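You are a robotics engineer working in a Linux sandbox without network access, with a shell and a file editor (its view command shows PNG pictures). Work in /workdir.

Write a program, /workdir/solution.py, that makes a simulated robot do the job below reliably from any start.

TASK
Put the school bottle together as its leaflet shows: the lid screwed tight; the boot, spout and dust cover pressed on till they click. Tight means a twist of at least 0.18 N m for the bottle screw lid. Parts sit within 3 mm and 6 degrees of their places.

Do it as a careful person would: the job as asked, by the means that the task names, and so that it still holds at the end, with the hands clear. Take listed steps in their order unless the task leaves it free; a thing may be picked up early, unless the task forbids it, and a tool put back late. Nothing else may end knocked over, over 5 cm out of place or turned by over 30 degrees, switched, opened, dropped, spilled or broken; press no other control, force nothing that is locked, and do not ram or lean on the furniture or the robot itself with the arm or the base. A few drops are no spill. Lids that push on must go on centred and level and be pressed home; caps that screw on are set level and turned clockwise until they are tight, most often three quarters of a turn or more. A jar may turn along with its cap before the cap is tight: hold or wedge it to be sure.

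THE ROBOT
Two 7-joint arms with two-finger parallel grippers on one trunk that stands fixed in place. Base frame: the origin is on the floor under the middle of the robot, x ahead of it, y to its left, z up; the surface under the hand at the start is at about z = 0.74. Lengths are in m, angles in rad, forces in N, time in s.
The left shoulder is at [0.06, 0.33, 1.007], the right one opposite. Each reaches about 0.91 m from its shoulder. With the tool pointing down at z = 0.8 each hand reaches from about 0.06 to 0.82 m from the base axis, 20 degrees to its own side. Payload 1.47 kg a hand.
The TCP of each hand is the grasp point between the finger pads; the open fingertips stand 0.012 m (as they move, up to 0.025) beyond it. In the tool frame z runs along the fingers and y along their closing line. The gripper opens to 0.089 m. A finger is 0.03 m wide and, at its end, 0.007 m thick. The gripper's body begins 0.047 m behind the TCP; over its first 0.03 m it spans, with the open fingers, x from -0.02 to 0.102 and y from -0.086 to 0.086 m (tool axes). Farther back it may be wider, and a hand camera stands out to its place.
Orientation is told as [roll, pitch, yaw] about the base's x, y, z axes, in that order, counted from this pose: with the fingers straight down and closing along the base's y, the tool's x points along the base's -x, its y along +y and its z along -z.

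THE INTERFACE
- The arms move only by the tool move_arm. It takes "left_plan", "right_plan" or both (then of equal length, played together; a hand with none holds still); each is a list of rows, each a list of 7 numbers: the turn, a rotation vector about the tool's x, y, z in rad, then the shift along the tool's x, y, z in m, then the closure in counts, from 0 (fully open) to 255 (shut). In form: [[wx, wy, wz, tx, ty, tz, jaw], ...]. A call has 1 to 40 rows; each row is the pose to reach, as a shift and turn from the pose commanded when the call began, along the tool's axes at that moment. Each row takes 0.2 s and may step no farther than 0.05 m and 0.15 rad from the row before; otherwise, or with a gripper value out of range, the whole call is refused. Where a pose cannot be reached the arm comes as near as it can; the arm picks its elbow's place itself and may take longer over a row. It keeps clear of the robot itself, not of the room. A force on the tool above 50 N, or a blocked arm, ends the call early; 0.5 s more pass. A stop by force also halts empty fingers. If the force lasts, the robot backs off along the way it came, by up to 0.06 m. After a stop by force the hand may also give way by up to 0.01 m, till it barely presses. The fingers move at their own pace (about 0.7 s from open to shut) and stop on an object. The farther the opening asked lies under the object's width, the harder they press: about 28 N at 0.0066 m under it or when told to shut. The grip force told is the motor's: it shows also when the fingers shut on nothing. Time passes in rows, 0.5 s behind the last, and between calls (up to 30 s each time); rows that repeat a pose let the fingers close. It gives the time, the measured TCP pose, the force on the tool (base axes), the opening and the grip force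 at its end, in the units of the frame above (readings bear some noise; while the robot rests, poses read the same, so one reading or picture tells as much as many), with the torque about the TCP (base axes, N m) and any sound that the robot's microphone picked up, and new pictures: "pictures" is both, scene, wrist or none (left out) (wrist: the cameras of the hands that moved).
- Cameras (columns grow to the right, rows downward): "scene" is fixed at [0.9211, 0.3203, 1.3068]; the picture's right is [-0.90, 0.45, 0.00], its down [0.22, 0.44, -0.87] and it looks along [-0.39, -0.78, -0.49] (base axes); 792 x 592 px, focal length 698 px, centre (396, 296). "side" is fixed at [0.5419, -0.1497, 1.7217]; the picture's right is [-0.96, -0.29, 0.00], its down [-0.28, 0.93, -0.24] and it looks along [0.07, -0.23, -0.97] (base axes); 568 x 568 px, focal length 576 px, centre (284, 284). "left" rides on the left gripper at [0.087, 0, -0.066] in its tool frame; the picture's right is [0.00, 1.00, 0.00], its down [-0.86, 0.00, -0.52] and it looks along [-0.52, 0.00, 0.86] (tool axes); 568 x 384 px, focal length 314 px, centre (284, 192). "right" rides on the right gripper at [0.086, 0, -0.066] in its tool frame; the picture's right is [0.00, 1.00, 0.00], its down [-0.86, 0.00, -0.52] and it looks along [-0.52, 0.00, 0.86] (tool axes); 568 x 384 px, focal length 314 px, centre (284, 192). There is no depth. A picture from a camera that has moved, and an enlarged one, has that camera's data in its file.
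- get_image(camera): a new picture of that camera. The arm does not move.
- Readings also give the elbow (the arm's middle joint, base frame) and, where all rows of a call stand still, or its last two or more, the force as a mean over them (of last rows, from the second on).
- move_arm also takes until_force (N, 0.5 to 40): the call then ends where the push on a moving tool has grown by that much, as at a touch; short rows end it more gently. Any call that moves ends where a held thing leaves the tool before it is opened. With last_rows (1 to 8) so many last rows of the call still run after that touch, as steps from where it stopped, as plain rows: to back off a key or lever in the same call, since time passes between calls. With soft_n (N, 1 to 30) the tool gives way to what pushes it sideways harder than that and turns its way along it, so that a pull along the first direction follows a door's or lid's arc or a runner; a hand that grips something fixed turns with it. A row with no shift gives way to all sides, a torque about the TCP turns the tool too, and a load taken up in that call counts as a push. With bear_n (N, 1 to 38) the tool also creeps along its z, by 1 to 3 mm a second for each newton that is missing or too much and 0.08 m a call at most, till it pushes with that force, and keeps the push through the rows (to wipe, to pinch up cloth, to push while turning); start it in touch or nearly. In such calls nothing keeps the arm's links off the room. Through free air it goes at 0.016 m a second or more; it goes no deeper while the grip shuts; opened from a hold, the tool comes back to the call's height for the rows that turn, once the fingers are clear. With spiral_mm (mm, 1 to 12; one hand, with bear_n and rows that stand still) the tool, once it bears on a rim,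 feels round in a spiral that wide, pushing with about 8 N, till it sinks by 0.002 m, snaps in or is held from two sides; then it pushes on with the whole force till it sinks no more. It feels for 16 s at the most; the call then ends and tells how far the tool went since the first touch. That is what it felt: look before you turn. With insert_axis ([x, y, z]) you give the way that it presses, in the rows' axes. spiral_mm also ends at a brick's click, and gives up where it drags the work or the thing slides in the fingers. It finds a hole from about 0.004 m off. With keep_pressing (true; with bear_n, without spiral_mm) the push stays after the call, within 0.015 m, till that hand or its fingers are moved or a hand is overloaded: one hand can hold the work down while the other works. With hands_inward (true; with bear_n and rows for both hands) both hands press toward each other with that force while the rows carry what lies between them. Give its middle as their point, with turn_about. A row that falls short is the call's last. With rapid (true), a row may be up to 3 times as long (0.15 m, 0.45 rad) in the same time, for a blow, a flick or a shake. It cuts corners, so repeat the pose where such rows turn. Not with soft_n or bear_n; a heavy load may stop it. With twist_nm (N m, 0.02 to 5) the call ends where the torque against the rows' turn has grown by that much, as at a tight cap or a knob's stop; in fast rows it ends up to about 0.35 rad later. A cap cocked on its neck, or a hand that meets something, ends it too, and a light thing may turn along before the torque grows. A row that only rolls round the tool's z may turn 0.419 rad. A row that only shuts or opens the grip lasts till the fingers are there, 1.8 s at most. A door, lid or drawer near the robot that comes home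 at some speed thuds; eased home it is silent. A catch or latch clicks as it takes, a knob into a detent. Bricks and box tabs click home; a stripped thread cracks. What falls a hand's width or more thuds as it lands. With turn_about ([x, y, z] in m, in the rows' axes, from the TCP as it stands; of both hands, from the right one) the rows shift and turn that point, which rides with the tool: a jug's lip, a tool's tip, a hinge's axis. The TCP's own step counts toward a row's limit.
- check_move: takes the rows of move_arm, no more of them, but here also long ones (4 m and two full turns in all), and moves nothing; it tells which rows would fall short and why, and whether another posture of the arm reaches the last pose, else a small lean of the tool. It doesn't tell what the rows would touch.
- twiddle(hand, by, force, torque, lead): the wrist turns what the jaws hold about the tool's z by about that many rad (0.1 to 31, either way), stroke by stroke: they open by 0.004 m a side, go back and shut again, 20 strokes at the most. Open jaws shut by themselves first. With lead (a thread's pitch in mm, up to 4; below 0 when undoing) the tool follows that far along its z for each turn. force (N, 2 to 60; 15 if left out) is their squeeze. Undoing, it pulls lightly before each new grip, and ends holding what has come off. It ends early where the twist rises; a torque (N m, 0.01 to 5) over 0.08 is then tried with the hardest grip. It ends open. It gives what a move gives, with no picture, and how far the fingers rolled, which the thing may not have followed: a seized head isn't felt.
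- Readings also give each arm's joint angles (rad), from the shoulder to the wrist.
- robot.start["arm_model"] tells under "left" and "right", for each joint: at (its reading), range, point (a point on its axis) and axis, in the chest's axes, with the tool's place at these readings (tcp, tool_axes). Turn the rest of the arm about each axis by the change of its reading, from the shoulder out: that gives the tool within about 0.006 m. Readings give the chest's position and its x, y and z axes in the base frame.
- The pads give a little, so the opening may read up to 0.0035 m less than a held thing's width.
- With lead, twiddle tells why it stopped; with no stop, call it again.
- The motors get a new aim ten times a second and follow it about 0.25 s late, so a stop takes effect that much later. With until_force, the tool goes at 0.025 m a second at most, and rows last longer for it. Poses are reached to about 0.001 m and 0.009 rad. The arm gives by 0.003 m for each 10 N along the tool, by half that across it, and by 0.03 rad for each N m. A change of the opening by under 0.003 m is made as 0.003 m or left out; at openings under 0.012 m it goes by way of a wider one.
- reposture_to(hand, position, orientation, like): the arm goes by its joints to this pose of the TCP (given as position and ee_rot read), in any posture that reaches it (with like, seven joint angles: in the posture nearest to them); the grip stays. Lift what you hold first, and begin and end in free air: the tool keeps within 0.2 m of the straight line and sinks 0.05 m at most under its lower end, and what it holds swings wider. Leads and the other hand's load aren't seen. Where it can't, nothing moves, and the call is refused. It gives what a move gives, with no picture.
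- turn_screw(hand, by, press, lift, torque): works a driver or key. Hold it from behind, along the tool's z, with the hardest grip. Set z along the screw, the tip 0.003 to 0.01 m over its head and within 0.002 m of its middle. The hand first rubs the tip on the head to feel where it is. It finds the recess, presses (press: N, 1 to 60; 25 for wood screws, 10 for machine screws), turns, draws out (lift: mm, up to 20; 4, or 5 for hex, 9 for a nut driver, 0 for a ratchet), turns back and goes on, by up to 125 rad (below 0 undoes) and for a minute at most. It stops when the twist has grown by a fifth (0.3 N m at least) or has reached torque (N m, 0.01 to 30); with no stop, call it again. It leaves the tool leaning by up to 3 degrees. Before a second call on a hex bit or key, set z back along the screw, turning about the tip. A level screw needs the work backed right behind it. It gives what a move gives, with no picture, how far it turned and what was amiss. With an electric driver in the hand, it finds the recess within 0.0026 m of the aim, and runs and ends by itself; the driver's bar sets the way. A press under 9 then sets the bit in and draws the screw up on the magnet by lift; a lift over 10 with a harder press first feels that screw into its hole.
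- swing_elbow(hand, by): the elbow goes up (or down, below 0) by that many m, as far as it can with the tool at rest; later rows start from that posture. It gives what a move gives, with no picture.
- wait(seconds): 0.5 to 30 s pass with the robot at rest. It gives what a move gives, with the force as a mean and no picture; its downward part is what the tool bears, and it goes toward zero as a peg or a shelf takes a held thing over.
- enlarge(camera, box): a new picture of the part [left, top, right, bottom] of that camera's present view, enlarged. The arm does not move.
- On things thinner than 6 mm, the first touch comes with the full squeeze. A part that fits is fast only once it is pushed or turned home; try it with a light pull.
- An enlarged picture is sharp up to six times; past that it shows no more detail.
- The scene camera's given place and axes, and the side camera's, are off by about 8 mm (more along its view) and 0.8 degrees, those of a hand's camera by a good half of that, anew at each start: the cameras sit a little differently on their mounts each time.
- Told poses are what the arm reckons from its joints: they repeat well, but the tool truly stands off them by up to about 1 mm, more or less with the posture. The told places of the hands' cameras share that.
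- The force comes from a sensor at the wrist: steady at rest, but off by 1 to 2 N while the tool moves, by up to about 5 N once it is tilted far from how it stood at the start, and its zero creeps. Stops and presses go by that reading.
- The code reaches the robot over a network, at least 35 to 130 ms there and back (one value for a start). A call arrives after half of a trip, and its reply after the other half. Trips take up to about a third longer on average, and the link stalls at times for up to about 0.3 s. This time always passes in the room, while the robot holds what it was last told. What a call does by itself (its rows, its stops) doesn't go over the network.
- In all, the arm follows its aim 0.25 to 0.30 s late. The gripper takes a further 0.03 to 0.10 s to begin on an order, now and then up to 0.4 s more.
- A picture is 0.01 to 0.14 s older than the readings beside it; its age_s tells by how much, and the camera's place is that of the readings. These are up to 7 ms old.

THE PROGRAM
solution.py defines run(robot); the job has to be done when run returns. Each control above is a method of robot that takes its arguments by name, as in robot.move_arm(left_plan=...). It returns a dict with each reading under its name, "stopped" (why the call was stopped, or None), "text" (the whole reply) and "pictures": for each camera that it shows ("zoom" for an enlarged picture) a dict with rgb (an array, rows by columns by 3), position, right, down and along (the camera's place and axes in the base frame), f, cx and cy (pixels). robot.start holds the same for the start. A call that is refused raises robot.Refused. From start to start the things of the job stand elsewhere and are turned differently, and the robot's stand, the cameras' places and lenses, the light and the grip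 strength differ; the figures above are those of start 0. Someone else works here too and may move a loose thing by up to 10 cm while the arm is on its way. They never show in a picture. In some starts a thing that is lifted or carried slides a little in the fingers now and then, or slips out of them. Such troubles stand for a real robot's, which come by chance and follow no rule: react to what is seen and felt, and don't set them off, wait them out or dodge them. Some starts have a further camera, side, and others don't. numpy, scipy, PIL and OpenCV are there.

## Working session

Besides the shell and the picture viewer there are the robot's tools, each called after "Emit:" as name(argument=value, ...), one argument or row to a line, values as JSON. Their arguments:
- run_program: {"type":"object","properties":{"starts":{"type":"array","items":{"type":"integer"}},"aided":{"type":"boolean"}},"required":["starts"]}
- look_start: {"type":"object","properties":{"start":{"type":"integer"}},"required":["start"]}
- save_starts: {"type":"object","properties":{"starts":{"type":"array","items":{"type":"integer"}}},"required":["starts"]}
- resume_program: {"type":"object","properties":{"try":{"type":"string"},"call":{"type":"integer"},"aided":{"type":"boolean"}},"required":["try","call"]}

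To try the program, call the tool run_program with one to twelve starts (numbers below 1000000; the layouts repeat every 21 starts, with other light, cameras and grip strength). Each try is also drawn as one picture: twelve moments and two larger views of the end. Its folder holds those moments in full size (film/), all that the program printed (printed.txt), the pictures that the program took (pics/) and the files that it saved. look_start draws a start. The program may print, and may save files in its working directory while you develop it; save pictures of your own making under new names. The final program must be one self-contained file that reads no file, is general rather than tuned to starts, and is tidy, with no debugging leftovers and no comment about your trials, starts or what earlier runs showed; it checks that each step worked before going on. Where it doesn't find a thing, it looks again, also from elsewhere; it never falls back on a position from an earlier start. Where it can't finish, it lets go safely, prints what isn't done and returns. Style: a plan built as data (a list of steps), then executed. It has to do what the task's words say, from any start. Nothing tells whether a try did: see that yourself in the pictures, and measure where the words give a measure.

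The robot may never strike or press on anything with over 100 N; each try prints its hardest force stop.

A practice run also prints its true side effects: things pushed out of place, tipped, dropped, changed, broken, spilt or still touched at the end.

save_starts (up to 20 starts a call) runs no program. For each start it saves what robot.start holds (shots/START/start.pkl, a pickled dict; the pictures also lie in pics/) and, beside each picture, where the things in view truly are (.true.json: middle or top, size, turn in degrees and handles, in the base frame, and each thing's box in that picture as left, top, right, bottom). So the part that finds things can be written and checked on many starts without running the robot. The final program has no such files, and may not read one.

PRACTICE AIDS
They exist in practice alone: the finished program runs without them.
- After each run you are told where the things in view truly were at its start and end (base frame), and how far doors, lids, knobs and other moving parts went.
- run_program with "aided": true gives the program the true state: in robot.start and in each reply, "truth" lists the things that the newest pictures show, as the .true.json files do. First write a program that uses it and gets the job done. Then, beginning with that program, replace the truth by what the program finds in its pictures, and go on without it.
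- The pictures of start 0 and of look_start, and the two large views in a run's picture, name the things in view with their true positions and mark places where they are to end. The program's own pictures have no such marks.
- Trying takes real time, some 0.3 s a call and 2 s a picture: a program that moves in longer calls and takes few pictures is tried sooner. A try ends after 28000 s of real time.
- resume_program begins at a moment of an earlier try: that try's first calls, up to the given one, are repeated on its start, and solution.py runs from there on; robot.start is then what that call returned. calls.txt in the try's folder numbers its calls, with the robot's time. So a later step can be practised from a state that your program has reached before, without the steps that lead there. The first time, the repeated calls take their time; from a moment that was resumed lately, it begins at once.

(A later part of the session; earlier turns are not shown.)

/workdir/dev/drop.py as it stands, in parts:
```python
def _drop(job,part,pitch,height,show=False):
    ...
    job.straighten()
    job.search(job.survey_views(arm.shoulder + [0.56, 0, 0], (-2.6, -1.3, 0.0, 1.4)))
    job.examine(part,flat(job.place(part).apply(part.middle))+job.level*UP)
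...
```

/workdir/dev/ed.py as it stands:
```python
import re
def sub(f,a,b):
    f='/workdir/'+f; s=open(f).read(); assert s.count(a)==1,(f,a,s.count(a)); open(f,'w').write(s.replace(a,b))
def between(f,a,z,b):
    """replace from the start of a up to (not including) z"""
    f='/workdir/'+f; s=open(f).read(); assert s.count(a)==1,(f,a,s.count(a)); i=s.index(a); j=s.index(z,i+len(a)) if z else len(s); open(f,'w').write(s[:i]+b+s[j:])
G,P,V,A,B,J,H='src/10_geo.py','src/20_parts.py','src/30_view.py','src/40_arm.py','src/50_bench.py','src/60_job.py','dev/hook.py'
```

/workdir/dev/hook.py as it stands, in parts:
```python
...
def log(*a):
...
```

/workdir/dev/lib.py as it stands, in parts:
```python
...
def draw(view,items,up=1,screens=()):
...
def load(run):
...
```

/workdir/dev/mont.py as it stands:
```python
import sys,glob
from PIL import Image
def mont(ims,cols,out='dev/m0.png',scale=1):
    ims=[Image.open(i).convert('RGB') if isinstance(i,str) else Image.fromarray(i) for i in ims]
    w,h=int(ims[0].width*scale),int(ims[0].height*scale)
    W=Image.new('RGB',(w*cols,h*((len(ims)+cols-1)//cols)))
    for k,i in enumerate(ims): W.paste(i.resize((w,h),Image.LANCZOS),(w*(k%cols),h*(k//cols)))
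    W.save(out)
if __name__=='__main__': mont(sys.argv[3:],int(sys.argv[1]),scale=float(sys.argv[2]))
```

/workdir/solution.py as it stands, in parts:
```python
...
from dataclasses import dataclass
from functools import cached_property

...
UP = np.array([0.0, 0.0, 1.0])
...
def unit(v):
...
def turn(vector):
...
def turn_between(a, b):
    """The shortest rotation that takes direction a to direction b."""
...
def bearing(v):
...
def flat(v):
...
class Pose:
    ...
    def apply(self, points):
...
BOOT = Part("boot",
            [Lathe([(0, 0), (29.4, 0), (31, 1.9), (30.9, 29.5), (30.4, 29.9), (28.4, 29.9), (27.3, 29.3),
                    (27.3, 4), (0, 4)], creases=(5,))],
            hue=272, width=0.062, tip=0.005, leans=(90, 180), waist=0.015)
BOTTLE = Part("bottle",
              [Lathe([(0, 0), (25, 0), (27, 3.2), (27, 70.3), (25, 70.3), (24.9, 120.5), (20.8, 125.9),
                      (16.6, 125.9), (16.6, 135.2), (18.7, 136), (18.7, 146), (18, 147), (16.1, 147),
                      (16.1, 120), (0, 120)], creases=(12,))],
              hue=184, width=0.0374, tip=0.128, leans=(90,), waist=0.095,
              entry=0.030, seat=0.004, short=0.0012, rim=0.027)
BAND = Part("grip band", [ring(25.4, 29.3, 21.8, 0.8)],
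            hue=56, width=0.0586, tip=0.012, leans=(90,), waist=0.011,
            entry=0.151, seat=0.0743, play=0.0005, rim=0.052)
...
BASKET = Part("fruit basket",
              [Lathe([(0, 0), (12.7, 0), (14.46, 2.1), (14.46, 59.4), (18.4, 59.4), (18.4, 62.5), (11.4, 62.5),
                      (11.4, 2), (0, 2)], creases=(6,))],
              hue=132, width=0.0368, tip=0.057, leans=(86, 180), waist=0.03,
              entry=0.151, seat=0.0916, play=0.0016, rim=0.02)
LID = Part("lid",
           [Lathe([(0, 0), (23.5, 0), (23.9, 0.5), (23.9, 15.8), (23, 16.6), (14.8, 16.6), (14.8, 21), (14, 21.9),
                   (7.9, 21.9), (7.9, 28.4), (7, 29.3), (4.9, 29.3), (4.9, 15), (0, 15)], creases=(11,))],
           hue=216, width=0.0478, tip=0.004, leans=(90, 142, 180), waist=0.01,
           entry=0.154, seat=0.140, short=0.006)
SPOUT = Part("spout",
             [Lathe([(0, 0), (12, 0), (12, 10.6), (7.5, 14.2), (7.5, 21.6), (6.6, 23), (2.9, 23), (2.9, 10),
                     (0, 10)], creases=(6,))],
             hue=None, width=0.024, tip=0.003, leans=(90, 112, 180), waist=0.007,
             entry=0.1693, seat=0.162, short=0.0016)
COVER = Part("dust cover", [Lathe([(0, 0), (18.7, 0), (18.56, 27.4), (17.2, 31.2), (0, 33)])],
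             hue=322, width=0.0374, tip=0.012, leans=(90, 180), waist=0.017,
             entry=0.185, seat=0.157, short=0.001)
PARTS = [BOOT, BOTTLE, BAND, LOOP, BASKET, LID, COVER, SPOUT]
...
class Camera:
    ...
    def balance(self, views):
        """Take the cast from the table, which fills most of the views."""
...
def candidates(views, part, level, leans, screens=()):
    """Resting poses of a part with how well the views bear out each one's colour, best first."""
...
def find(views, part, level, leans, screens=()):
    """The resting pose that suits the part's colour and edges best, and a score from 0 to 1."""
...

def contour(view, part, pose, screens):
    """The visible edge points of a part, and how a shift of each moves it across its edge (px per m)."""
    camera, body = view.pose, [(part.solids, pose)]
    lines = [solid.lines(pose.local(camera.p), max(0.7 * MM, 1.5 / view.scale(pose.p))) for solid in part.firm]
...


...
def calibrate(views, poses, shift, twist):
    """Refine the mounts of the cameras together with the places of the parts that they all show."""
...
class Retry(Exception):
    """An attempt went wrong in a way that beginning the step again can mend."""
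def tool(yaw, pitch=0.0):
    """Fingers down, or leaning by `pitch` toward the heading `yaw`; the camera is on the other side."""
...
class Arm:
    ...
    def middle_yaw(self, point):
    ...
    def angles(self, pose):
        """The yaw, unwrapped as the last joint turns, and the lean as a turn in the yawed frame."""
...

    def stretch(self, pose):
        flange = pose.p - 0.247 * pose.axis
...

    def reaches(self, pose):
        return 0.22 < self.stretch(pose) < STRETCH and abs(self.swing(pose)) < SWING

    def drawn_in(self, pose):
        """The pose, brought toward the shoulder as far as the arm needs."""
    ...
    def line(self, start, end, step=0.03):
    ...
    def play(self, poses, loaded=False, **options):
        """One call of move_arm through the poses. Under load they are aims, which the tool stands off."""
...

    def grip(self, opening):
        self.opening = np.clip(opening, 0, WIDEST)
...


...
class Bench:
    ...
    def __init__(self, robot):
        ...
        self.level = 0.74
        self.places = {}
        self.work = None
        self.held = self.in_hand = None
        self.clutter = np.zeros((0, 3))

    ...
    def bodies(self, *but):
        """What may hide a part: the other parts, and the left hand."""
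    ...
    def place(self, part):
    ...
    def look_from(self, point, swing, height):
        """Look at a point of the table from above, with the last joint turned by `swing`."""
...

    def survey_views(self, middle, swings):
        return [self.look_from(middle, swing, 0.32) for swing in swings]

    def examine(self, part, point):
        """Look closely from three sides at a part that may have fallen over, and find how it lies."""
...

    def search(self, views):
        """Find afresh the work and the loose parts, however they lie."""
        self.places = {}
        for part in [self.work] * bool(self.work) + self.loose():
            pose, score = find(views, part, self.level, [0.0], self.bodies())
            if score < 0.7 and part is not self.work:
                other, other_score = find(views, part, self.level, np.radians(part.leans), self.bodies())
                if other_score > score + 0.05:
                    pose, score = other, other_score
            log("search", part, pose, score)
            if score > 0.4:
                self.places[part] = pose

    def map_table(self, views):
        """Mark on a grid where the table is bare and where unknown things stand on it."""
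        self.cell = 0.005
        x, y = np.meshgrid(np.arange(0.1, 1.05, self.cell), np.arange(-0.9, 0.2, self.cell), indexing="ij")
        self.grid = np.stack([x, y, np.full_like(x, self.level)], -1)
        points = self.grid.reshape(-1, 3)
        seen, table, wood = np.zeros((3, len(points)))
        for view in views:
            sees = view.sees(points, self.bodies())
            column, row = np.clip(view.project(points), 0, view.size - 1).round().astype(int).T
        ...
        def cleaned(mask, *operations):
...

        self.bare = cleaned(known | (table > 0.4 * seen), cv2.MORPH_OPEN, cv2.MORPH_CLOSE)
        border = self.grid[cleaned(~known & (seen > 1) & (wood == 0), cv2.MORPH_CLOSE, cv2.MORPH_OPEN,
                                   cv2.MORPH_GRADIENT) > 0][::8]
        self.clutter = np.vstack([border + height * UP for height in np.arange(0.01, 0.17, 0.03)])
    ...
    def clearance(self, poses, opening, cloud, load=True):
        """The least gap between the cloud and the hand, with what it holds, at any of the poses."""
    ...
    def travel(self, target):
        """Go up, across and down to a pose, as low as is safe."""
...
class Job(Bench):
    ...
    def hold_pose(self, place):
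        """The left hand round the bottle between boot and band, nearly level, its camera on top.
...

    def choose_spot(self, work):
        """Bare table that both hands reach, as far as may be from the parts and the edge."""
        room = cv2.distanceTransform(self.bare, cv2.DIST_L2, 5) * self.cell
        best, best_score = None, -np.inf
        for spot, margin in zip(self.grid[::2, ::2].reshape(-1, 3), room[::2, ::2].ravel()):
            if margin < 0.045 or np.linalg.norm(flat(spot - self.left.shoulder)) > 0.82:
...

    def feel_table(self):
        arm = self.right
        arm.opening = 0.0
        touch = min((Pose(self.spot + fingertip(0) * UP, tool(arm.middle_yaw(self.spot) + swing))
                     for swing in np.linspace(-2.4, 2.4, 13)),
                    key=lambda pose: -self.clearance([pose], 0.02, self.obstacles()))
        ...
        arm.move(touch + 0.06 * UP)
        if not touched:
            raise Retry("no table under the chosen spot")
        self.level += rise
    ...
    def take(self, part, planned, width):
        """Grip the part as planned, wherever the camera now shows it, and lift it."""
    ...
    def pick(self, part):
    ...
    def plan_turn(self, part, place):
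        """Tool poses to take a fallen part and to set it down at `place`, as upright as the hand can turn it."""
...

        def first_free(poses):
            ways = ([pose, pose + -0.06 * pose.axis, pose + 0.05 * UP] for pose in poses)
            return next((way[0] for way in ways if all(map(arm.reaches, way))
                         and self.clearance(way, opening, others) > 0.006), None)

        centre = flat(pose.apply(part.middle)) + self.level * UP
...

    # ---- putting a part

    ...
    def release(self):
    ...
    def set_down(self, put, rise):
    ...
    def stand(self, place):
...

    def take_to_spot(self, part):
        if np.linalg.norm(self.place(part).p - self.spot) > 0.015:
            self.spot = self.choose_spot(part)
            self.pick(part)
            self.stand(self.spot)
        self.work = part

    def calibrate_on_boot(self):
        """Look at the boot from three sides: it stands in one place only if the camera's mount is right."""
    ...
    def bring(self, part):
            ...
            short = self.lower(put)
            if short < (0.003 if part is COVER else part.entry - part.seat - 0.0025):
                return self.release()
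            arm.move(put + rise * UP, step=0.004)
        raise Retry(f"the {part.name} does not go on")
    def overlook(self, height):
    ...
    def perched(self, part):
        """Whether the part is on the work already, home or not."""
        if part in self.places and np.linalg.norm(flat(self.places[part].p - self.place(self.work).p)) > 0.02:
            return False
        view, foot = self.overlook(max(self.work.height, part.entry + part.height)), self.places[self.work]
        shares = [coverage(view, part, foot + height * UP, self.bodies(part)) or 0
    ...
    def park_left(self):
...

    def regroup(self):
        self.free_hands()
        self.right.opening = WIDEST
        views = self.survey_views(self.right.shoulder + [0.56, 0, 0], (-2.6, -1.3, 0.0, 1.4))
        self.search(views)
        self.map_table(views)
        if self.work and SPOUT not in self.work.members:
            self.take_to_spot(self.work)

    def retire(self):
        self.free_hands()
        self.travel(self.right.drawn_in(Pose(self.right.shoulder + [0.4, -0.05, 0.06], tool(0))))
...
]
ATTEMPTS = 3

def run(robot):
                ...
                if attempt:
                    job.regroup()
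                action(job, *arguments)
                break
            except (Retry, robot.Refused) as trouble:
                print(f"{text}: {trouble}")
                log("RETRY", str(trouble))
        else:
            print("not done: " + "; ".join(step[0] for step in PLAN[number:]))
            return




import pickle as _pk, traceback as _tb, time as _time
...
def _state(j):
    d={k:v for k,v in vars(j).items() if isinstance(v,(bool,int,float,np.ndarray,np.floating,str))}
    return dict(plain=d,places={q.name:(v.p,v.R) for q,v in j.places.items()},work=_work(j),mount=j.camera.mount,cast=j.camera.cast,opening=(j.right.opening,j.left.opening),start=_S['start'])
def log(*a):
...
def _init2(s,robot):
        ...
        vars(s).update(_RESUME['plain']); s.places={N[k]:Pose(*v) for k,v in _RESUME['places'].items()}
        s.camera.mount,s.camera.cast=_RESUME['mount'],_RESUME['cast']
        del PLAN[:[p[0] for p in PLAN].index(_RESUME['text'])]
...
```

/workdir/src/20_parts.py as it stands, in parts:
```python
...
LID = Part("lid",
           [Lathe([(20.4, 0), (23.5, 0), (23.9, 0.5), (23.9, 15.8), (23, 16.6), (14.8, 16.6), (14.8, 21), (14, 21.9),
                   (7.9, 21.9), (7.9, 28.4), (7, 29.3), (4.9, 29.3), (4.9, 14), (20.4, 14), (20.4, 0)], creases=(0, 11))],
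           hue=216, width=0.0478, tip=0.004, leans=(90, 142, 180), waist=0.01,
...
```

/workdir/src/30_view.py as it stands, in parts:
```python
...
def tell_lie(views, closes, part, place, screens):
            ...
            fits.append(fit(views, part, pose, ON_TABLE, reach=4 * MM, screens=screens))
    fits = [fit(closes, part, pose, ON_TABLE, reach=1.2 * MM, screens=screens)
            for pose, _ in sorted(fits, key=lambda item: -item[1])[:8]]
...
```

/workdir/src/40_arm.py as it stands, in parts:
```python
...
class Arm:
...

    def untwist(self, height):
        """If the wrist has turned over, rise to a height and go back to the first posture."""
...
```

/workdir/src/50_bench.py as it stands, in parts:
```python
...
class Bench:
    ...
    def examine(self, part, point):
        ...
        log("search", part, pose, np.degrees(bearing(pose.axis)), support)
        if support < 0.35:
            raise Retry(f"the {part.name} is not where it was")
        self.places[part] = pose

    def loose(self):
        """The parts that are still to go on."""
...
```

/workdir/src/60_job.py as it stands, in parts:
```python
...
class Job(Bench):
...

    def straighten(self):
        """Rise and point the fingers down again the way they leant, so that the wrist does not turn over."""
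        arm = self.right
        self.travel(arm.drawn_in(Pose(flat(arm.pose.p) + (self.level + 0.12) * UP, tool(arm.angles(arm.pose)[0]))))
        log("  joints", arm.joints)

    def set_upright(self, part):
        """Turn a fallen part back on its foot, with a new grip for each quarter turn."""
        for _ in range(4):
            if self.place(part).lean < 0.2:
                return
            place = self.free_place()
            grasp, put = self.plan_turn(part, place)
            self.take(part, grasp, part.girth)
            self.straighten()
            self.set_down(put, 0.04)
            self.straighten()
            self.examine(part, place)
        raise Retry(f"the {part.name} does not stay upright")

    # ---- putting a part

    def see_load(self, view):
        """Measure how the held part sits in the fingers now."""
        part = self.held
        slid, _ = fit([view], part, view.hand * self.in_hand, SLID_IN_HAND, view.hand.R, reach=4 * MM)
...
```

```bash
cd /workdir; cat > dev/t1.py <<'E'
from lib import *
V=load('029_start3'); 
for v in V[1:]: v.camera.mount=np.array([-1.9,2.1,-3.3,1.3,-3.9,-2.0])*1e-3
items=[(V[k],np.radians(l),np.radians(s),np.array(c)) for ks,l,s,c in (((26,28,30),90,-25,[.6527,-.141,.7396]),((16,18,22,24),180,0,[.5155,-.274,.7396]),((6,8),0,0,[.5084,-.3142,.7396])) for k in ks]
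for run in ('028_start2','028_start3','025_start1'):
    W=load(run)
    for l in open(glob.glob('runs/%s/log.txt'%run)[0]):
        m=re.match(r'\s*\d+/(\d+)\s+locate dust cover \[(\S+) (\S+) (\S+)\]',l)
        if m: items.append((W[int(m[1])],0,0,np.array([float(m[i]) for i in (2,3,4)])*1e-3))
def mk(x,cr=(2,)): return Part('c',[Lathe([(0,30),(x[0],30),(x[0],0),(x[1],0),(x[2],x[3]),(x[4],x[5]),(0,x[6])],creases=cr)],322)
for x,cr in (([15.9,18.7,18.56,27.4,17.2,31.2,33],(2,)),([16.1,18.8,18.7,28,17.2,33,33.8],(2,)),([16.1,18.8,18.7,28,17.2,32.6,33.4],(2,)),([16.1,18.8,18.7,28,17.2,32.6,33.4],(2,3,5)),([16.1,18.8,18.7,27,17.2,32,33.4],(2,3,5)),([16.1,18.8,18.6,28,16.8,32.6,33.4],(2,3,5)),([16.1,18.8,18.6,28,17.5,32.2,33.4],(2,3,5))):
    P=mk(x,cr); sup=[]
    for v,l,s,c in items:
        q,_=fit([v],P,P.resting(l,s,c),ON_TABLE,reach=3*MM); q,u=fit([v],P,q,ON_TABLE,reach=MM); sup.append(u)
    print(x,cr,np.array(sup),np.mean(sup).round(3))
E
time python dev/t1.py
```

```text
[15.9, 18.7, 18.56, 27.4, 17.2, 31.2, 33] (2,) [0.61 0.95 0.91 0.86 0.85 0.6  0.44 1.   0.97 0.88 0.62 0.99 0.73 0.99 0.93] 0.823
[16.1, 18.8, 18.7, 28, 17.2, 33, 33.8] (2,) [0.85 0.7  0.76 0.83 0.84 0.83 0.64 0.72 0.69 0.77 0.66 0.71 0.68 0.69 0.58] 0.73
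[16.1, 18.8, 18.7, 28, 17.2, 32.6, 33.4] (2,) [0.86 0.72 0.77 0.86 0.9  0.83 0.57 0.75 0.7  0.83 0.7  0.74 0.71 0.72 0.59] 0.75
[16.1, 18.8, 18.7, 28, 17.2, 32.6, 33.4] (2, 3, 5) [0.7  0.73 0.81 0.89 0.92 0.84 0.48 0.82 0.72 0.87 0.77 0.81 0.77 0.81 0.49] 0.763
[16.1, 18.8, 18.7, 27, 17.2, 32, 33.4] (2, 3, 5) [0.62 0.94 0.93 0.94 0.95 0.93 0.44 0.93 0.82 0.98 0.93 0.87 0.96 0.91 0.73] 0.858
[16.1, 18.8, 18.6, 28, 16.8, 32.6, 33.4] (2, 3, 5) [0.72 0.62 0.86 0.94 0.96 0.9  0.5  0.74 0.62 0.78 0.72 0.71 0.66 0.66 0.68] 0.737
[16.1, 18.8, 18.6, 28, 17.5, 32.2, 33.4] (2, 3, 5) [0.6  0.68 0.79 0.85 0.86 0.91 0.47 0.79 0.67 0.79 0.71 0.76 0.73 0.76 0.59] 0.73
real	0m18.198s
user	0m16.498s
sys	0m1.008s
```

```bash
cd /workdir; python - <<'E'
s=open('dev/t1.py').read()
s=s.replace("(x[4],x[5]),(0,x[6])]","(x[4],x[5]),(10,x[7]),(0,x[6])]")
i=s.index('for x,cr in'); j=s.index('\n',i)
s=s[:i]+"for x,cr in [(x,(2,3,5)) for x in ([16.1,18.8,18.7,27,17.2,31.7,33.4,33],[16.1,18.8,18.7,27,17.2,31.4,33.4,33],[16.1,18.8,18.7,26,17.2,31.7,33.4,33.3],[16.1,18.7,18.7,27,17.2,31.5,33.4,33.3])]:"+s[j:]
open('dev/t1.py','w').write(s)
E
python dev/t1.py
```

```text
[16.1, 18.8, 18.7, 27, 17.2, 31.7, 33.4, 33] (2, 3, 5) [0.84 0.94 0.93 0.93 0.95 0.93 0.49 1.   0.98 0.98 0.92 0.98 0.96 0.97 0.91] 0.915
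[16.1, 18.8, 18.7, 27, 17.2, 31.4, 33.4, 33] (2, 3, 5) [0.86 0.94 0.92 0.93 0.95 0.83 0.49 1.   0.98 0.98 0.92 0.98 0.95 0.98 0.92] 0.909
[16.1, 18.8, 18.7, 26, 17.2, 31.7, 33.4, 33.3] (2, 3, 5) [0.87 0.93 0.92 0.91 0.93 0.93 0.56 0.97 0.96 0.96 0.93 0.96 0.94 0.97 0.91] 0.91
[16.1, 18.7, 18.7, 27, 17.2, 31.5, 33.4, 33.3] (2, 3, 5) [0.87 0.94 0.94 0.93 0.95 0.94 0.55 1.   0.98 0.98 0.92 0.98 0.96 0.98 0.92] 0.922
```

```bash
cd /workdir/dev; cat > e1.py <<'E'
from ed import *
between(P,'''             [Lathe([(0, 30), (15.9''','''             hue=322''','''             [Lathe([(0, 30), (16.1, 30), (16.1, 0), (18.7, 0), (18.7, 27), (17.2, 31.5), (10, 33.3), (0, 33.4)],
                    creases=(2, 3, 5))],
''')
between('dev/drop.py','PLAN[2:]=',None,'''_D=lambda *a:('drop %s'%a[0].name,_try,*a)
PLAN[2:]=[_D(BOOT,1.35,.07),PLAN[2],PLAN[3],_D(COVER,1.1,.06),_D(SPOUT,1.2,.08),_D(LID,1.3,.1,True),_D(BASKET,.8,.06),_D(BOTTLE,.6,.13)]
''')
E
python e1.py; cd ..; dev/build.sh; cat dev/drop.py >> solution.py
```

```text
 1598 80256 solution.py
```

Emit:
run_program(
  starts=[3],
  aided=true,
)

```text
start 3: the program ran to its end; ended at 889 s after 406 calls; force stops 0; side effects: none; picture: runs/030_start3/film.png
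truly, at the start (base frame, m): bottle boot middle [0.701, -0.393, 0.755], turned -102.0 degrees; grip band middle [0.569, -0.544, 0.751], turned -15.0 degrees; carry loop middle [0.463, -0.422, 0.744], turned -127.0 degrees; fruit basket insert middle [0.773, -0.277, 0.771], turned -55.0 degrees; school bottle middle [0.864, -0.217, 0.813], turned -163.0 degrees; bottle screw lid middle [0.613, -0.429, 0.755], turned -139.0 degrees; drinking spout middle [0.697, -0.247, 0.752], turned -122.0 degrees; dust cover middle [0.508, -0.314, 0.757], turned -152.0 degrees; green felt marker middle [0.302, -0.588, 0.748], turned -41.0 degrees; pink felt marker middle [0.338, -0.624, 0.748], turned -48.0 degrees; red felt marker middle [0.382, -0.669, 0.748], turned -43.0 degrees; blue felt marker middle [0.419, -0.705, 0.748], turned -49.0 degrees; yellow marker cap middle [0.238, -0.692, 0.759], turned -45.0 degrees; purple marker cap middle [0.194, -0.648, 0.759], turned -45.0 degrees; pink marker cap middle [0.198, -0.731, 0.759], turned -45.0 degrees; red marker cap middle [0.154, -0.687, 0.759], turned -45.0 degrees
truly, at the end (base frame, m): bottle boot middle [0.601, -0.221, 0.755], turned -84.0 degrees; grip band middle [0.569, -0.544, 0.751], turned -15.0 degrees; carry loop middle [0.463, -0.422, 0.744], turned -127.0 degrees; fruit basket insert middle [0.607, -0.424, 0.771], turned 33.0 degrees; school bottle middle [0.471, -0.509, 0.813], turned 57.0 degrees; bottle screw lid middle [0.641, -0.312, 0.755], turned 84.0 degrees; drinking spout middle [0.67, -0.197, 0.751], turned -163.0 degrees; dust cover middle [0.555, -0.334, 0.757], turned 135.0 degrees; packed supply bin middle [0.673, 0.43, 0.906], turned -51.0 degrees; backpack middle [0.632, 0.379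, 0.796], turned 135.0 degrees
```

```bash
cd /workdir; sed -n '/drop boot/,$p' runs/030_start3/log.txt | cut -c1-260 | grep -vE "search .* tilt 0$| locate .* tilt 0$|grasp"
```

```text
 19/4   == drop boot
 23/5     seen boot 0.0000
 23/5   RETRY the boot is not where it was
 37/9   == stand the boot on the clear spot
 37/9   spot [0.60 -0.22 0.74] 0.0849
 51/13  closed boot 0.0472 13.50 [-1.1 0.0 3.3] [-0.68 1.27 1.03 1.04 -1.02 1.30 -1.81]
 56/13  stand [0.65 -0.68 -0.56] 0.0472 [-0.74 1.05 1.17 1.81 -1.10 1.12 -1.52]
 58/13  == check the camera against the boot
 73/19  mount [-1.6 2.3 -3.2 1.7 -4.4 -1.9] [0.98 0.95 0.91]
 73/19  == drop dust cover
 85/23  closed dust cover 0.0348 23.40 [-0.10 0.30 0.70] [-0.57 0.33 0.59 2.32 -0.33 0.58 2.24]
 92/23    joints [-0.53 0.26 0.54 2.09 -0.18 0.84 2.00]
106/27  search dust cover [566.6 -306.4 772.8] lean 180.0 0.76 T[567 -306 740] tilt 180
121/33    lies 179/156:0.57 0/142:0.37 89/172:0.24 90/-125:0.22 90/-66:0.27 89/-5:0.23 90/74:0.22 89/72:0.23
121/33  search dust cover [567.4 -306.4 772.8] lean 180.0 156.75 0.57 T[567 -306 740] tilt 180
121/33  turn dust cover 180.00 80.21 [4.9 0.0 -0.6 0.0] 1.73 [1.14 -0.00 1.14 0.00] -1.61 [0.0 0.0 20.1]
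128/35  locate dust cover [567.8 -307.2 772.8] lean 180.0 0.85 1.00 T[567 -306 740] tilt 180
133/37  locate dust cover [567.5 -307.0 772.8] lean 180.0 0.78 0.83 T[567 -306 740] tilt 180
135/37  closed dust cover 0.0348 23.30 [0.00 -0.20 0.30] [-0.44 0.67 0.81 2.01 -1.24 1.18 -0.68]
139/37    joints [-0.99 0.57 1.18 2.02 -0.64 0.99 -1.28]
144/37  stand [-0.39 0.44 -0.59] 0.0340 [-1.98 -1.67 1.85 1.93 0.56 1.15 1.63]
148/37    joints [-2.10 -0.82 1.62 2.17 0.93 1.15 1.03]
163/43    lies 89/-114:0.66 89/-114:0.66 89/-114:0.66 89/66:0.33 89/64:0.35 89/64:0.35 89/-22:0.16 90/158:0.19
163/43  search dust cover [481.3 -504.8 758.1] lean 90.0 -114.56 0.66 T[474 -519 740] tilt 90
163/43  turn dust cover 90.00 0.0000 [1.14 0.00 -0.40 0.00] -1.54 [2.36 0.00 1.17 0.00] -0.79 [-8.0 -0.0 16.1]
170/45  locate dust cover [481.2 -503.3 758.1] lean 90.0 0.95 0.88 T[474 -519 740] tilt 90
175/47  locate dust cover [482.3 -503.7 758.1] lean 90.0 0.89 0.68 T[474 -519 740] tilt 90
176/47  closed dust cover 0.0340 23.70 [0.10 -0.30 0.90] [-2.82 -0.63 2.14 2.16 1.10 1.09 0.60]
179/47    joints [-2.27 -0.54 1.73 2.21 0.67 0.96 1.05]
182/47  stand [0.74 0.54 -0.85] 0.0340 [-1.47 -1.46 2.11 2.47 0.58 -0.06 1.33]
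186/47    joints [-1.87 -0.35 1.90 2.22 0.44 0.85 0.53]
201/53    lies 0/-157:0.48 179/-143:0.22 90/60:0.19 90/0:0.14 89/-153:0.15 89/176:0.14 89/-83:0.14 89/24:0.14
201/53  == drop spout
215/57  closed spout 0.0232 27.80 [0.00 -0.10 0.10] [-2.61 -0.93 2.56 1.38 0.56 1.00 -2.50]
217/57     ! stopped in row 2 (right hand): the held thing left the tool; the commanded pose is now the measured one [-2.60 -0.85 2.54 1.36 0.50 1.09 -2.47]
218/57  RETRY what was held has slipped out
234/61  search spout [674.1 -207.3 754.5] lean 112.0 0.61 T[670 -197 733] tilt 109
234/61  == drop lid
248/65  closed lid 0.0476 28.00 [0.30 -0.20 0.00] [-2.65 -0.76 2.38 1.81 0.68 0.85 -1.64]
256/67  joints [-2.04 -0.23 2.27 1.47 0.17 1.52 -0.92]
262/67    joints [-2.30 -1.32 1.52 1.72 1.31 1.58 -2.13]
277/71  search lid [608.1 -426.5 763.3] lean 90.0 0.68 T[604 -441 737] tilt 90
277/71  search spout [674.1 -207.1 754.5] lean 112.0 0.62 T[670 -197 733] tilt 109
292/77    lies 90/-105:0.61 90/-105:0.61 89/74:0.34 89/74:0.34 90/-105:0.61 142/-79:0.21 141/101:0.16 90/163:0.17
292/77  search lid [608.6 -427.2 763.3] lean 90.0 -105.03 0.61 T[604 -441 737] tilt 90
292/77  turn lid 90.00 0.0000 [4.4 0.0 1.0 0.0] 1.53 [1.61 -0.00 -0.57 0.00] -1.55 [0.0 0.0 18.9]
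298/79  locate lid [607.9 -426.9 763.3] lean 90.0 0.96 0.76 T[604 -441 737] tilt 90
303/81  locate lid [608.2 -426.4 763.4] lean 90.0 0.95 0.72 T[604 -441 737] tilt 90
306/81  closed lid 0.0476 27.80 [0.50 0.00 0.40] [-2.84 -1.60 1.67 1.64 2.18 2.32 -2.44]
310/81    joints [-2.42 -1.74 1.18 1.74 1.68 1.98 -2.26]
314/81  stand [0.15 -0.58 -1.14] 0.0476 [-2.47 -1.54 1.60 1.57 1.89 1.99 0.70]
318/81    joints [-2.26 -1.63 1.26 1.61 1.62 1.88 0.82]
333/87    lies 0/-70:0.42 142/-66:0.16 142/-81:0.16 90/73:0.18 141/53:0.16 142/-6:0.16 142/-165:0.15 90/179:0.17
333/87  == drop fruit basket
345/91  closed fruit basket 0.0360 27.80 [0.20 -0.20 0.20] [-2.55 -1.59 1.34 0.95 1.74 1.65 -0.20]
349/91  RETRY the hand met something on its way
352/91  stand [0.22 -0.12 0.04] 0.0360 [-2.39 -1.70 1.30 1.75 1.74 1.92 -2.29]
371/95  search spout [674.4 -206.9 754.5] lean 112.0 0.61 T[670 -197 733] tilt 109
371/95  == drop bottle
382/99  closed bottle 0.0364 27.80 [0.30 -0.20 0.30] [-2.60 -1.59 1.27 0.90 2.19 1.42 -0.85]
387/99  RETRY the hand met something on its way
390/99  stand [0.39 0.37 -0.47] 0.0364 [-2.01 -1.67 1.33 2.13 1.09 1.47 0.87]
406/103 search spout [674.1 -207.1 754.5] lean 112.0 0.62 T[670 -197 733] tilt 109
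cpu 334
```

```bash
cd /workdir; cat runs/030_start3/printed.txt; sed -n '346,350p;385,388p' runs/030_start3/calls.txt; cat > dev/t1.py <<'E'
from lib import *
V=load('030_start3')
print(V[5].places[BOOT].p)
mont([draw(V[5],list(V[5].places.items()))]+[V[k].rgb for k in (67,73,75,77)]+[draw(V[k],[(LID,V[k].places[LID])]) for k in (79,)],3)
E
python dev/t1.py
```

```text
346 759.3 s move_arm
347 761.6 s move_arm
348 765.0 s move_arm
349 768.0 s move_arm
350 770.4 s move_arm
385 856.3 s move_arm
386 857.9 s move_arm
387 862.6 s move_arm
388 865.0 s move_arm
[ 0.7  -0.39  0.74]
```

View /workdir/dev/m0.png

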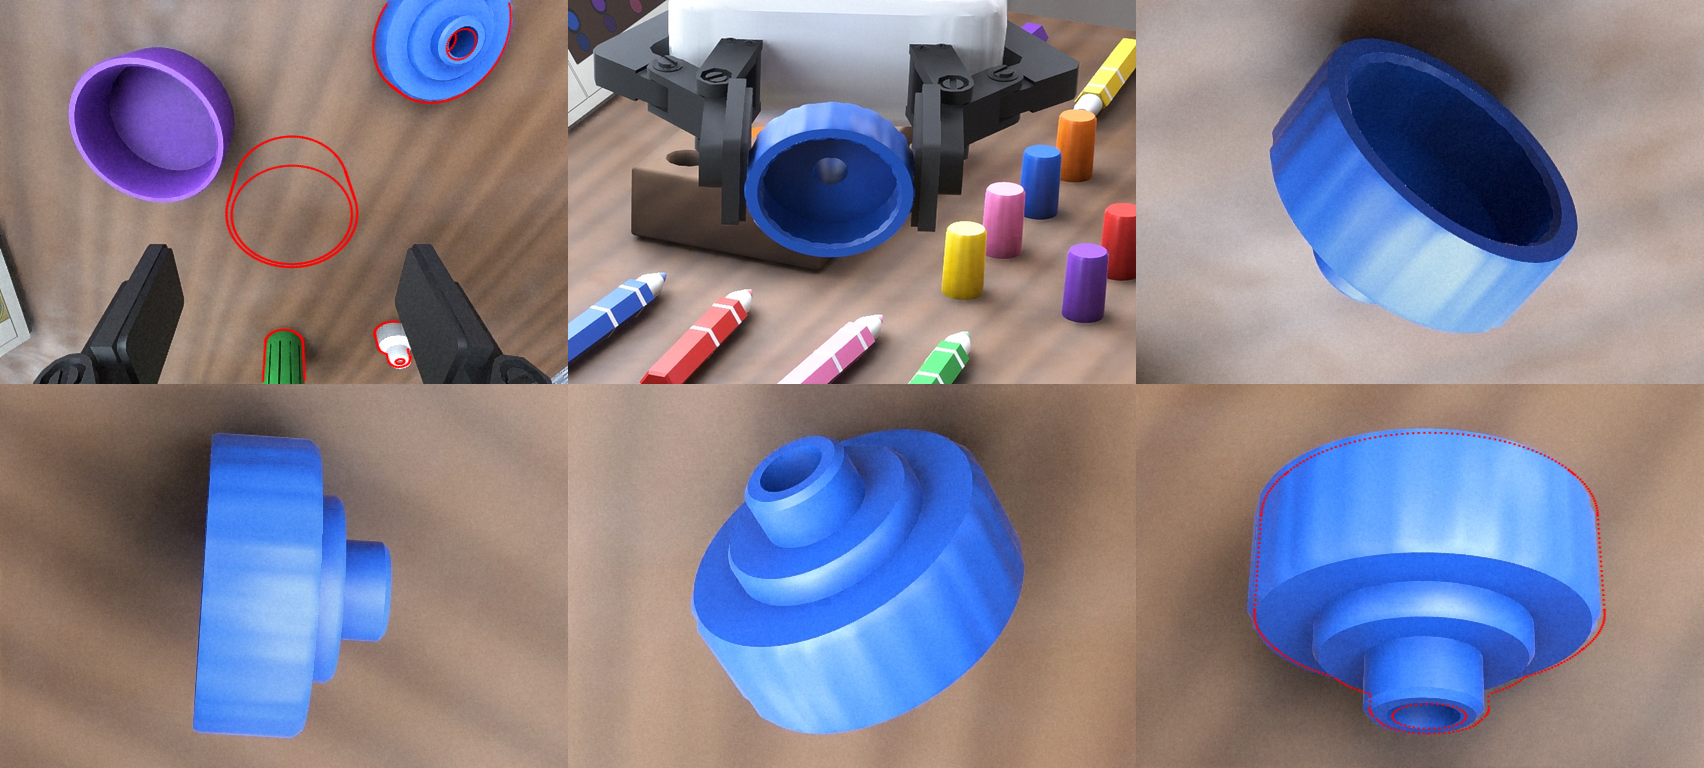

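View /workdir/runs/030_start3/film.png

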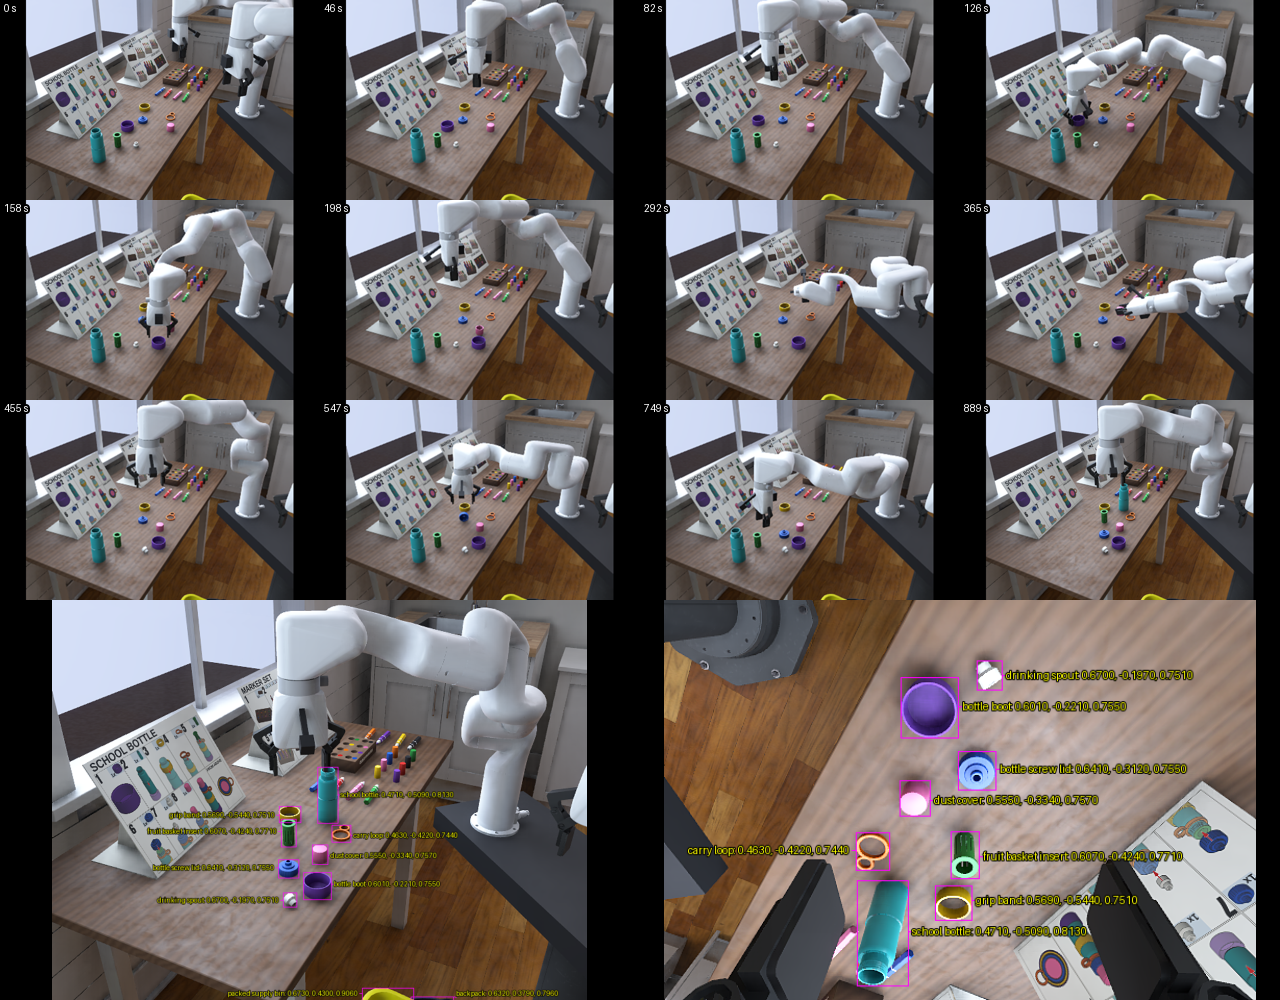

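```bash
cd /workdir/dev; cat > e1.py <<'E'
from ed import *
sub(P,'[Lathe([(20.4, 0), (23.5, 0)','[Lathe([(20, 0), (23.5, 0)')
sub(P,'(20.4, 14), (20.4, 0)]','(20, 14), (20, 0)]')
sub(P,'leans=(90, 112, 180)','leans=(90, 109, 180)')
between(V,'''    fits = [fit(closes, part''','''

def contour''','''    lies = []
    for pose, _ in sorted(fits, key=lambda item: -item[1])[:8]:
        supports = [fit([close], part, pose, ON_TABLE, reach=1.5 * MM, screens=screens)[1] for close in closes]
        lies.append((pose, sum(supports) / max(len(closes), 2)))
    log("  lies", *["%d/%d:%.2f" % (np.degrees(q.lean), np.degrees(bearing(q.axis)), s) for q, s in lies])
    return max(lies, key=lambda item: item[1])
''')
between(A,'    def stretch(self, pose):','    def reaches','''    def wrist(self, pose):
        flange = pose.p - 0.247 * pose.axis
        return flange + 0.076 * turn_between(-UP, pose.axis) @ unit(flat(self.shoulder - flange))

    def stretch(self, pose):
        return np.linalg.norm(self.wrist(pose) - self.shoulder)

''')
between(A,'    def untwist(self, height):','    def grip','''    def raise_elbow(self):
        self.read(self.robot.swing_elbow(hand=self.side, by=0.3))
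        self.aim = self.pose

    def untwist(self, height):
        """If the wrist has turned over, rise to a height and go back to the first posture."""
        if abs(self.joints[4]) > 2.2 or self.joints[5] < -0.3:
            for _ in range(3):
                self.play(self.line(self.pose, self.pose + max(0, height - self.pose.p[2]) * UP))
            self.read(self.robot.reposture_to(hand=self.side, **self.home))
            log("untwisted", self.joints)
            self.aim = self.pose

''')
sub(B,'''        self.places = {}
        self.work = None
''','''        self.places = {}
        self.upright = set()
        self.work = None
''')
between(B,'    def survey_views(self, middle, swings):','    def examine','''    def survey_views(self, offset=(0.56, 0, 0), swings=(-2.6, -1.3, 0.0, 1.4)):
        return [self.look_from(self.right.shoulder + offset, swing, 0.32) for swing in swings]

''')
sub(B,'''        if support < 0.35:
            raise Retry(f"the {part.name} is not where it was")
        self.places[part] = pose

    def loose''','''        if support < 0.45:
            raise Retry(f"the {part.name} is not where it was")
        self.places[part] = pose

    def loose''')
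between(B,'    def search(self, views):','    def map_table','''    def search(self, views):
        """Find afresh the work and the loose parts, however they lie, looking from elsewhere for those that are missing.

        Only the parts that have not moved are still known to be upright.
        """
        parts, before, self.places = [self.work] * bool(self.work) + self.loose(), self.places, {}
        for elsewhere in (None, (0.6, 0.17, 0), (0.45, -0.17, 0)):
            if elsewhere and len(self.places) < len(parts):
                views += self.survey_views(elsewhere, (1.0, -1.2))
            for part in [part for part in parts if part not in self.places]:
                pose, score = find(views, part, self.level, [0.0], self.bodies())
                if score < 0.4 or part not in before or np.linalg.norm(pose.p - before[part].p) > 0.008:
                    self.upright.discard(part)
                if score < 0.7 and part not in self.upright:
                    fallen = find(views, part, self.level, np.radians(part.leans), self.bodies())
                    pose, score = fallen if fallen[1] > score + 0.05 else (pose, score)
                log("search", part, pose, score)
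                if score > 0.4:
                    self.places[part] = pose
        self.map_table(views)

''')
between(J,'    def choose_spot(self, work):','    def feel_table','''    def spot_worth(self, spot, work):
        """How well a spot suits the work: both hands reach it, and it is clear of the parts and the edge."""
        margin = self.room[tuple(np.clip((spot - self.grid[0, 0])[:2] / self.cell, 0, np.array(self.room.shape) - 1).astype(int))]
        left, right = (np.linalg.norm(flat(spot - arm.shoulder)) for arm in (self.left, self.right))
        if margin < 0.045 or left > 0.82 or not 0.3 < right < 0.6:
            return -np.inf
        ahead = unit(flat(self.hold_pose(spot).axis))
        worth = 2 * min(margin, 0.07) + 0.3 * min(margin, 0.11)
        for part, pose in self.places.items():
            offset = flat(pose.apply(part.middle) - spot)
            distance = np.linalg.norm(offset)
            if part is not work:
                worth -= 5 * max(0, 0.06 + (0.035 if part is BOTTLE else part.size) - distance)
            if part not in (work, BOTTLE):
                worth -= 0.7 * max(0, 0.14 - distance)
            if part in (LID, SPOUT, COVER):
                worth -= 1.5 * max(0, 0.13 - np.linalg.norm(offset - np.clip(offset @ ahead, -0.25, 0) * ahead))
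        return worth - 5 * max(0, 0.15 - np.linalg.norm(flat(self.clutter - spot), axis=1).min(initial=1))

    def choose_spot(self, work):
        spot = max(self.grid[::2, ::2].reshape(-1, 3), key=lambda spot: self.spot_worth(spot, work))
        log("spot", spot, self.spot_worth(spot, work))
        if self.spot_worth(spot, work) == -np.inf:
            raise Retry("there is no clear spot in reach of both hands")
        self.spot = flat(spot) + self.level * UP

    def survey(self):
        self.park_left()
        views = self.survey_views()
        self.camera.balance(views)
        rough = {part: found[0][0] for part in PARTS
                 if (found := candidates(views, part, self.level, [0.0])) and found[0][1] > 0.55}
        calibrate(views, rough, 5 * MM, 0.008)
        log("mount", self.camera.mount * 1e3, len(rough))
        self.places, self.upright = rough, set(rough)
        self.search(views)

''')
sub(J,'''        arm = self.right
        arm.opening = 0.0
''','''        arm = self.right
        self.choose_spot(BOOT)
        arm.opening = 0.0
''')
sub(J,'''        if not touched:
            raise Retry("no table under the chosen spot")''','''        if not touched or rise > 0.01:
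            raise Retry("there is no bare table at the chosen spot")''')
sub(B,'''        self.bare = cleaned(known | (table > 0.4 * seen), cv2.MORPH_OPEN, cv2.MORPH_CLOSE)
''','''        bare = cleaned(known | (table > 0.4 * seen), cv2.MORPH_OPEN, cv2.MORPH_CLOSE)
        self.room = cv2.distanceTransform(bare, cv2.DIST_L2, 5) * self.cell
''')
sub(B,'"""Mark on a grid where the table is bare and where unknown things stand on it."""','"""Mark on a grid how far the bare table reaches round each point, and where unknown things stand on it."""')
sub(J,'''        room = cv2.distanceTransform(self.bare, cv2.DIST_L2, 5) * self.cell
        points, room = self.grid[room > 0.04], room[room > 0.04]
''','''        points, room = self.grid[::2, ::2].reshape(-1, 3), self.room[::2, ::2].ravel()
        points, room = flat(points[room > 0.04]) + self.level * UP, room[room > 0.04]
''')
between(J,'    def take_to_spot(self, part):','    def calibrate_on_boot','''    def take_to_spot(self, part):
        self.choose_spot(part)
        self.pick(part)
        self.stand(self.spot)
        self.work = part

''')
sub(J,'tool(arm.middle_yaw(self.spot) + swing))\n            while','tool(arm.middle_yaw(self.spot) + swing))\n            while')
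between(J,'    def regroup(self):','    def retire','''    def regroup(self):
        """Empty the hands, look at everything anew, and bring the work back if it stands badly."""
        self.free_hands()
        self.right.untwist(self.level + 0.32)
        self.search(self.survey_views())
        if self.work and SPOUT not in self.work.members:
            self.spot = self.place(self.work).p
            if self.spot_worth(self.spot, self.work) < -0.1:
                self.take_to_spot(self.work)

''')
between(J,'    def straighten(self):','    # ---- putting a part','''    def straighten(self):
        """Rise and point the fingers down again the way they leant, so that the wrist does not turn over."""
        arm = self.right
        self.travel(arm.drawn_in(Pose(flat(arm.pose.p) + (self.level + 0.12) * UP, tool(arm.angles(arm.pose)[0]))))
        arm.raise_elbow()
        log("  joints", arm.joints)

    def set_upright(self, part):
        """Make sure that a part stands on its foot, turning it back with a new grip for each quarter turn."""
        point = self.place(part).apply(part.middle)
        for _ in range(5):
            if part in self.upright or not part.leans:
                return
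            self.examine(part, point)
            if self.places[part].lean < 0.2:
                return self.upright.add(part)
            point = self.free_place()
            grasp, put = self.plan_turn(part, point)
            self.take(part, grasp, part.girth)
            self.straighten()
            self.set_down(put, 0.04)
            self.straighten()
        raise Retry(f"the {part.name} does not stay upright")

''')
sub(J,'''            return next((way[0] for way in ways if all(map(arm.reaches, way))
                         and self.clearance(way, opening, others) > 0.006), None)
''','''            return next((way[0] for way in ways if all(map(arm.reaches, way)) and forearm_clear(way[0])
                         and self.clearance(way, opening, others) > 0.006), None)
''')
sub(J,'''        def first_free(poses):''','''        def forearm_clear(pose):
            forearm = np.linspace(arm.wrist(pose), arm.shoulder, 12)
            return np.linalg.norm(forearm[:, None] - others[::10], axis=2).min() > 0.075

        def first_free(poses):''')
sub(J,'''        if part in self.places and np.linalg.norm(flat(self.places[part].p - self.place(self.work).p)) > 0.02:
            return False
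''','''        if part in self.upright and part in self.places:
            return False
''')
sub(J,'view, foot = self.overlook(max(self.work.height, part.entry + part.height)), self.places[self.work]','view, foot = self.overlook(max(self.work.height, part.entry + part.height)), self.place(self.work)')
sub(J,'''            if short < (0.003 if part is COVER else part.entry - part.seat - 0.0025):
                return self.release()''','''            if short < (0.003 if part is COVER else part.entry - part.seat - 0.0025):
                self.upright.discard(part)
                return self.release()''')
between(J,'ATTEMPTS = 3',None,'''ATTEMPTS = 5


def run(robot):
    job = Job(robot)

    def attempt(text, *actions):
        try:
            for action in actions:
                action()
        except (Retry, robot.Refused) as trouble:
            print(f"{text}: {trouble}")
            log("RETRY", str(trouble))
            return False
        return True

    for number, (text, method, *arguments) in enumerate(PLAN):
        log("==", text)
        step = partial(method, job, *arguments)
        if not (attempt(text, step) or any(attempt(text, job.regroup, step) for _ in range(ATTEMPTS - 1))):
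            attempt("let go", job.retire)
            print("not done: " + "; ".join(step[0] for step in PLAN[number:]))
            return
    print("done")
''')
sub(G,'from functools import cached_property','from functools import cached_property, partial')
sub(H,"return dict(plain=d,","return dict(upright=[q.name for q in j.upright],plain=d,")
sub(H,"        s.camera.mount,s.camera.cast=_RESUME","        s.upright={N[k] for k in _RESUME['upright'] if k in N}\n        s.camera.mount,s.camera.cast=_RESUME")
between('dev/drop.py','    job.search(job.survey_views(arm',None,'''    job.regroup()
    job.set_upright(part)
_RNG=np.random.default_rng(2)
ATTEMPTS=1
def _try(job,*a):
    try: _drop(job,*a)
    except (Retry,job.robot.Refused) as e:
        log('RETRY',str(e)); job.regroup()
        try: job.set_upright(a[0])
        except (Retry,job.robot.Refused) as e: log('RETRY',str(e)); job.regroup()
_D=lambda *a:('drop %s'%a[0].name,_try,*a)
PLAN[2:]=[_D(BOOT,1.35,.07),PLAN[2],PLAN[3],_D(SPOUT,1.2,.08),_D(BASKET,.8,.1),_D(BOTTLE,.6,.16),_D(BAND,1.4,.06),_D(LID,1.5,.14)]
''')
E
python e1.py; cd ..; dev/build.sh; cat dev/drop.py >> solution.py; grep -n "self.bare\|survey_views" src/*.py
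```

```text
 1626 81941 solution.py
src/50_bench.py:87:    def survey_views(self, offset=(0.56, 0, 0), swings=(-2.6, -1.3, 0.0, 1.4)):
src/50_bench.py:119:                views += self.survey_views(elsewhere, (1.0, -1.2))
src/60_job.py:46:        views = self.survey_views()
src/60_job.py:541:        self.search(self.survey_views())
```

Emit:
run_program(
  starts=[7],
  aided=true,
)

```text
start 7: the program ran to its end; ended at 1169 s after 426 calls; force stops 0; side effects: kid band is still touched; picture: runs/031_start7/film.png
truly, at the start (base frame, m): bottle boot middle [0.665, -0.422, 0.755], turned -137.0 degrees; grip band middle [0.683, -0.56, 0.751], turned -8.0 degrees; carry loop middle [0.461, -0.488, 0.744], turned -95.0 degrees; fruit basket insert middle [0.74, -0.461, 0.771], turned -46.0 degrees; school bottle middle [0.841, -0.266, 0.813], turned -165.0 degrees; bottle screw lid middle [0.563, -0.435, 0.755], turned -148.0 degrees; drinking spout middle [0.548, -0.264, 0.752], turned -99.0 degrees; dust cover middle [0.61, -0.3, 0.757], turned -116.0 degrees; green felt marker middle [0.302, -0.588, 0.748], turned -41.0 degrees; pink felt marker middle [0.338, -0.624, 0.748], turned -48.0 degrees; red felt marker middle [0.383, -0.668, 0.748], turned -43.0 degrees; blue felt marker middle [0.419, -0.705, 0.748], turned -49.0 degrees; yellow marker cap middle [0.238, -0.691, 0.759], turned -45.0 degrees; purple marker cap middle [0.194, -0.648, 0.759], turned -45.0 degrees; pink marker cap middle [0.198, -0.731, 0.759], turned -45.0 degrees; red marker cap middle [0.154, -0.687, 0.759], turned -45.0 degrees
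truly, at the end (base frame, m): bottle boot middle [0.641, -0.18, 0.755], turned -64.0 degrees; grip band middle [0.248, -0.883, 0.813], turned 90.0 degrees; carry loop middle [0.461, -0.488, 0.744], turned -95.0 degrees; fruit basket insert middle [0.162, -1.022, 0.756], turned -166.0 degrees; school bottle middle [0.525, -0.379, 0.813], turned 113.0 degrees; bottle screw lid middle [0.563, -0.435, 0.755], turned -148.0 degrees; drinking spout middle [0.549, -0.581, 0.752], turned 16.0 degrees; dust cover middle [0.61, -0.3, 0.757], turned -116.0 degrees; marker stand middle [0.265, -0.838, 0.762], turned -135.0 degrees; pink marker cap middle [0.198, -0.731, 0.759], turned -45.0 degrees; purple felt marker middle [0.096, -0.955, 0.748], turned 133.0 degrees; yellow marker cap middle [0.238, -0.691, 0.759], turned -45.0 degrees; yellow felt marker middle [0.051, -0.91, 0.748], turned 139.0 degrees; red marker cap middle [0.154, -0.687, 0.759], turned -45.0 degrees; marker set leaflet middle [0.434, -1.007, 0.873], turned -135.0 degrees; purple marker cap middle [0.194, -0.648, 0.759], turned -45.0 degrees
drop grip band: the right arm fell short
let go: the hand met something on its way
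not done: drop grip band; drop lid
```

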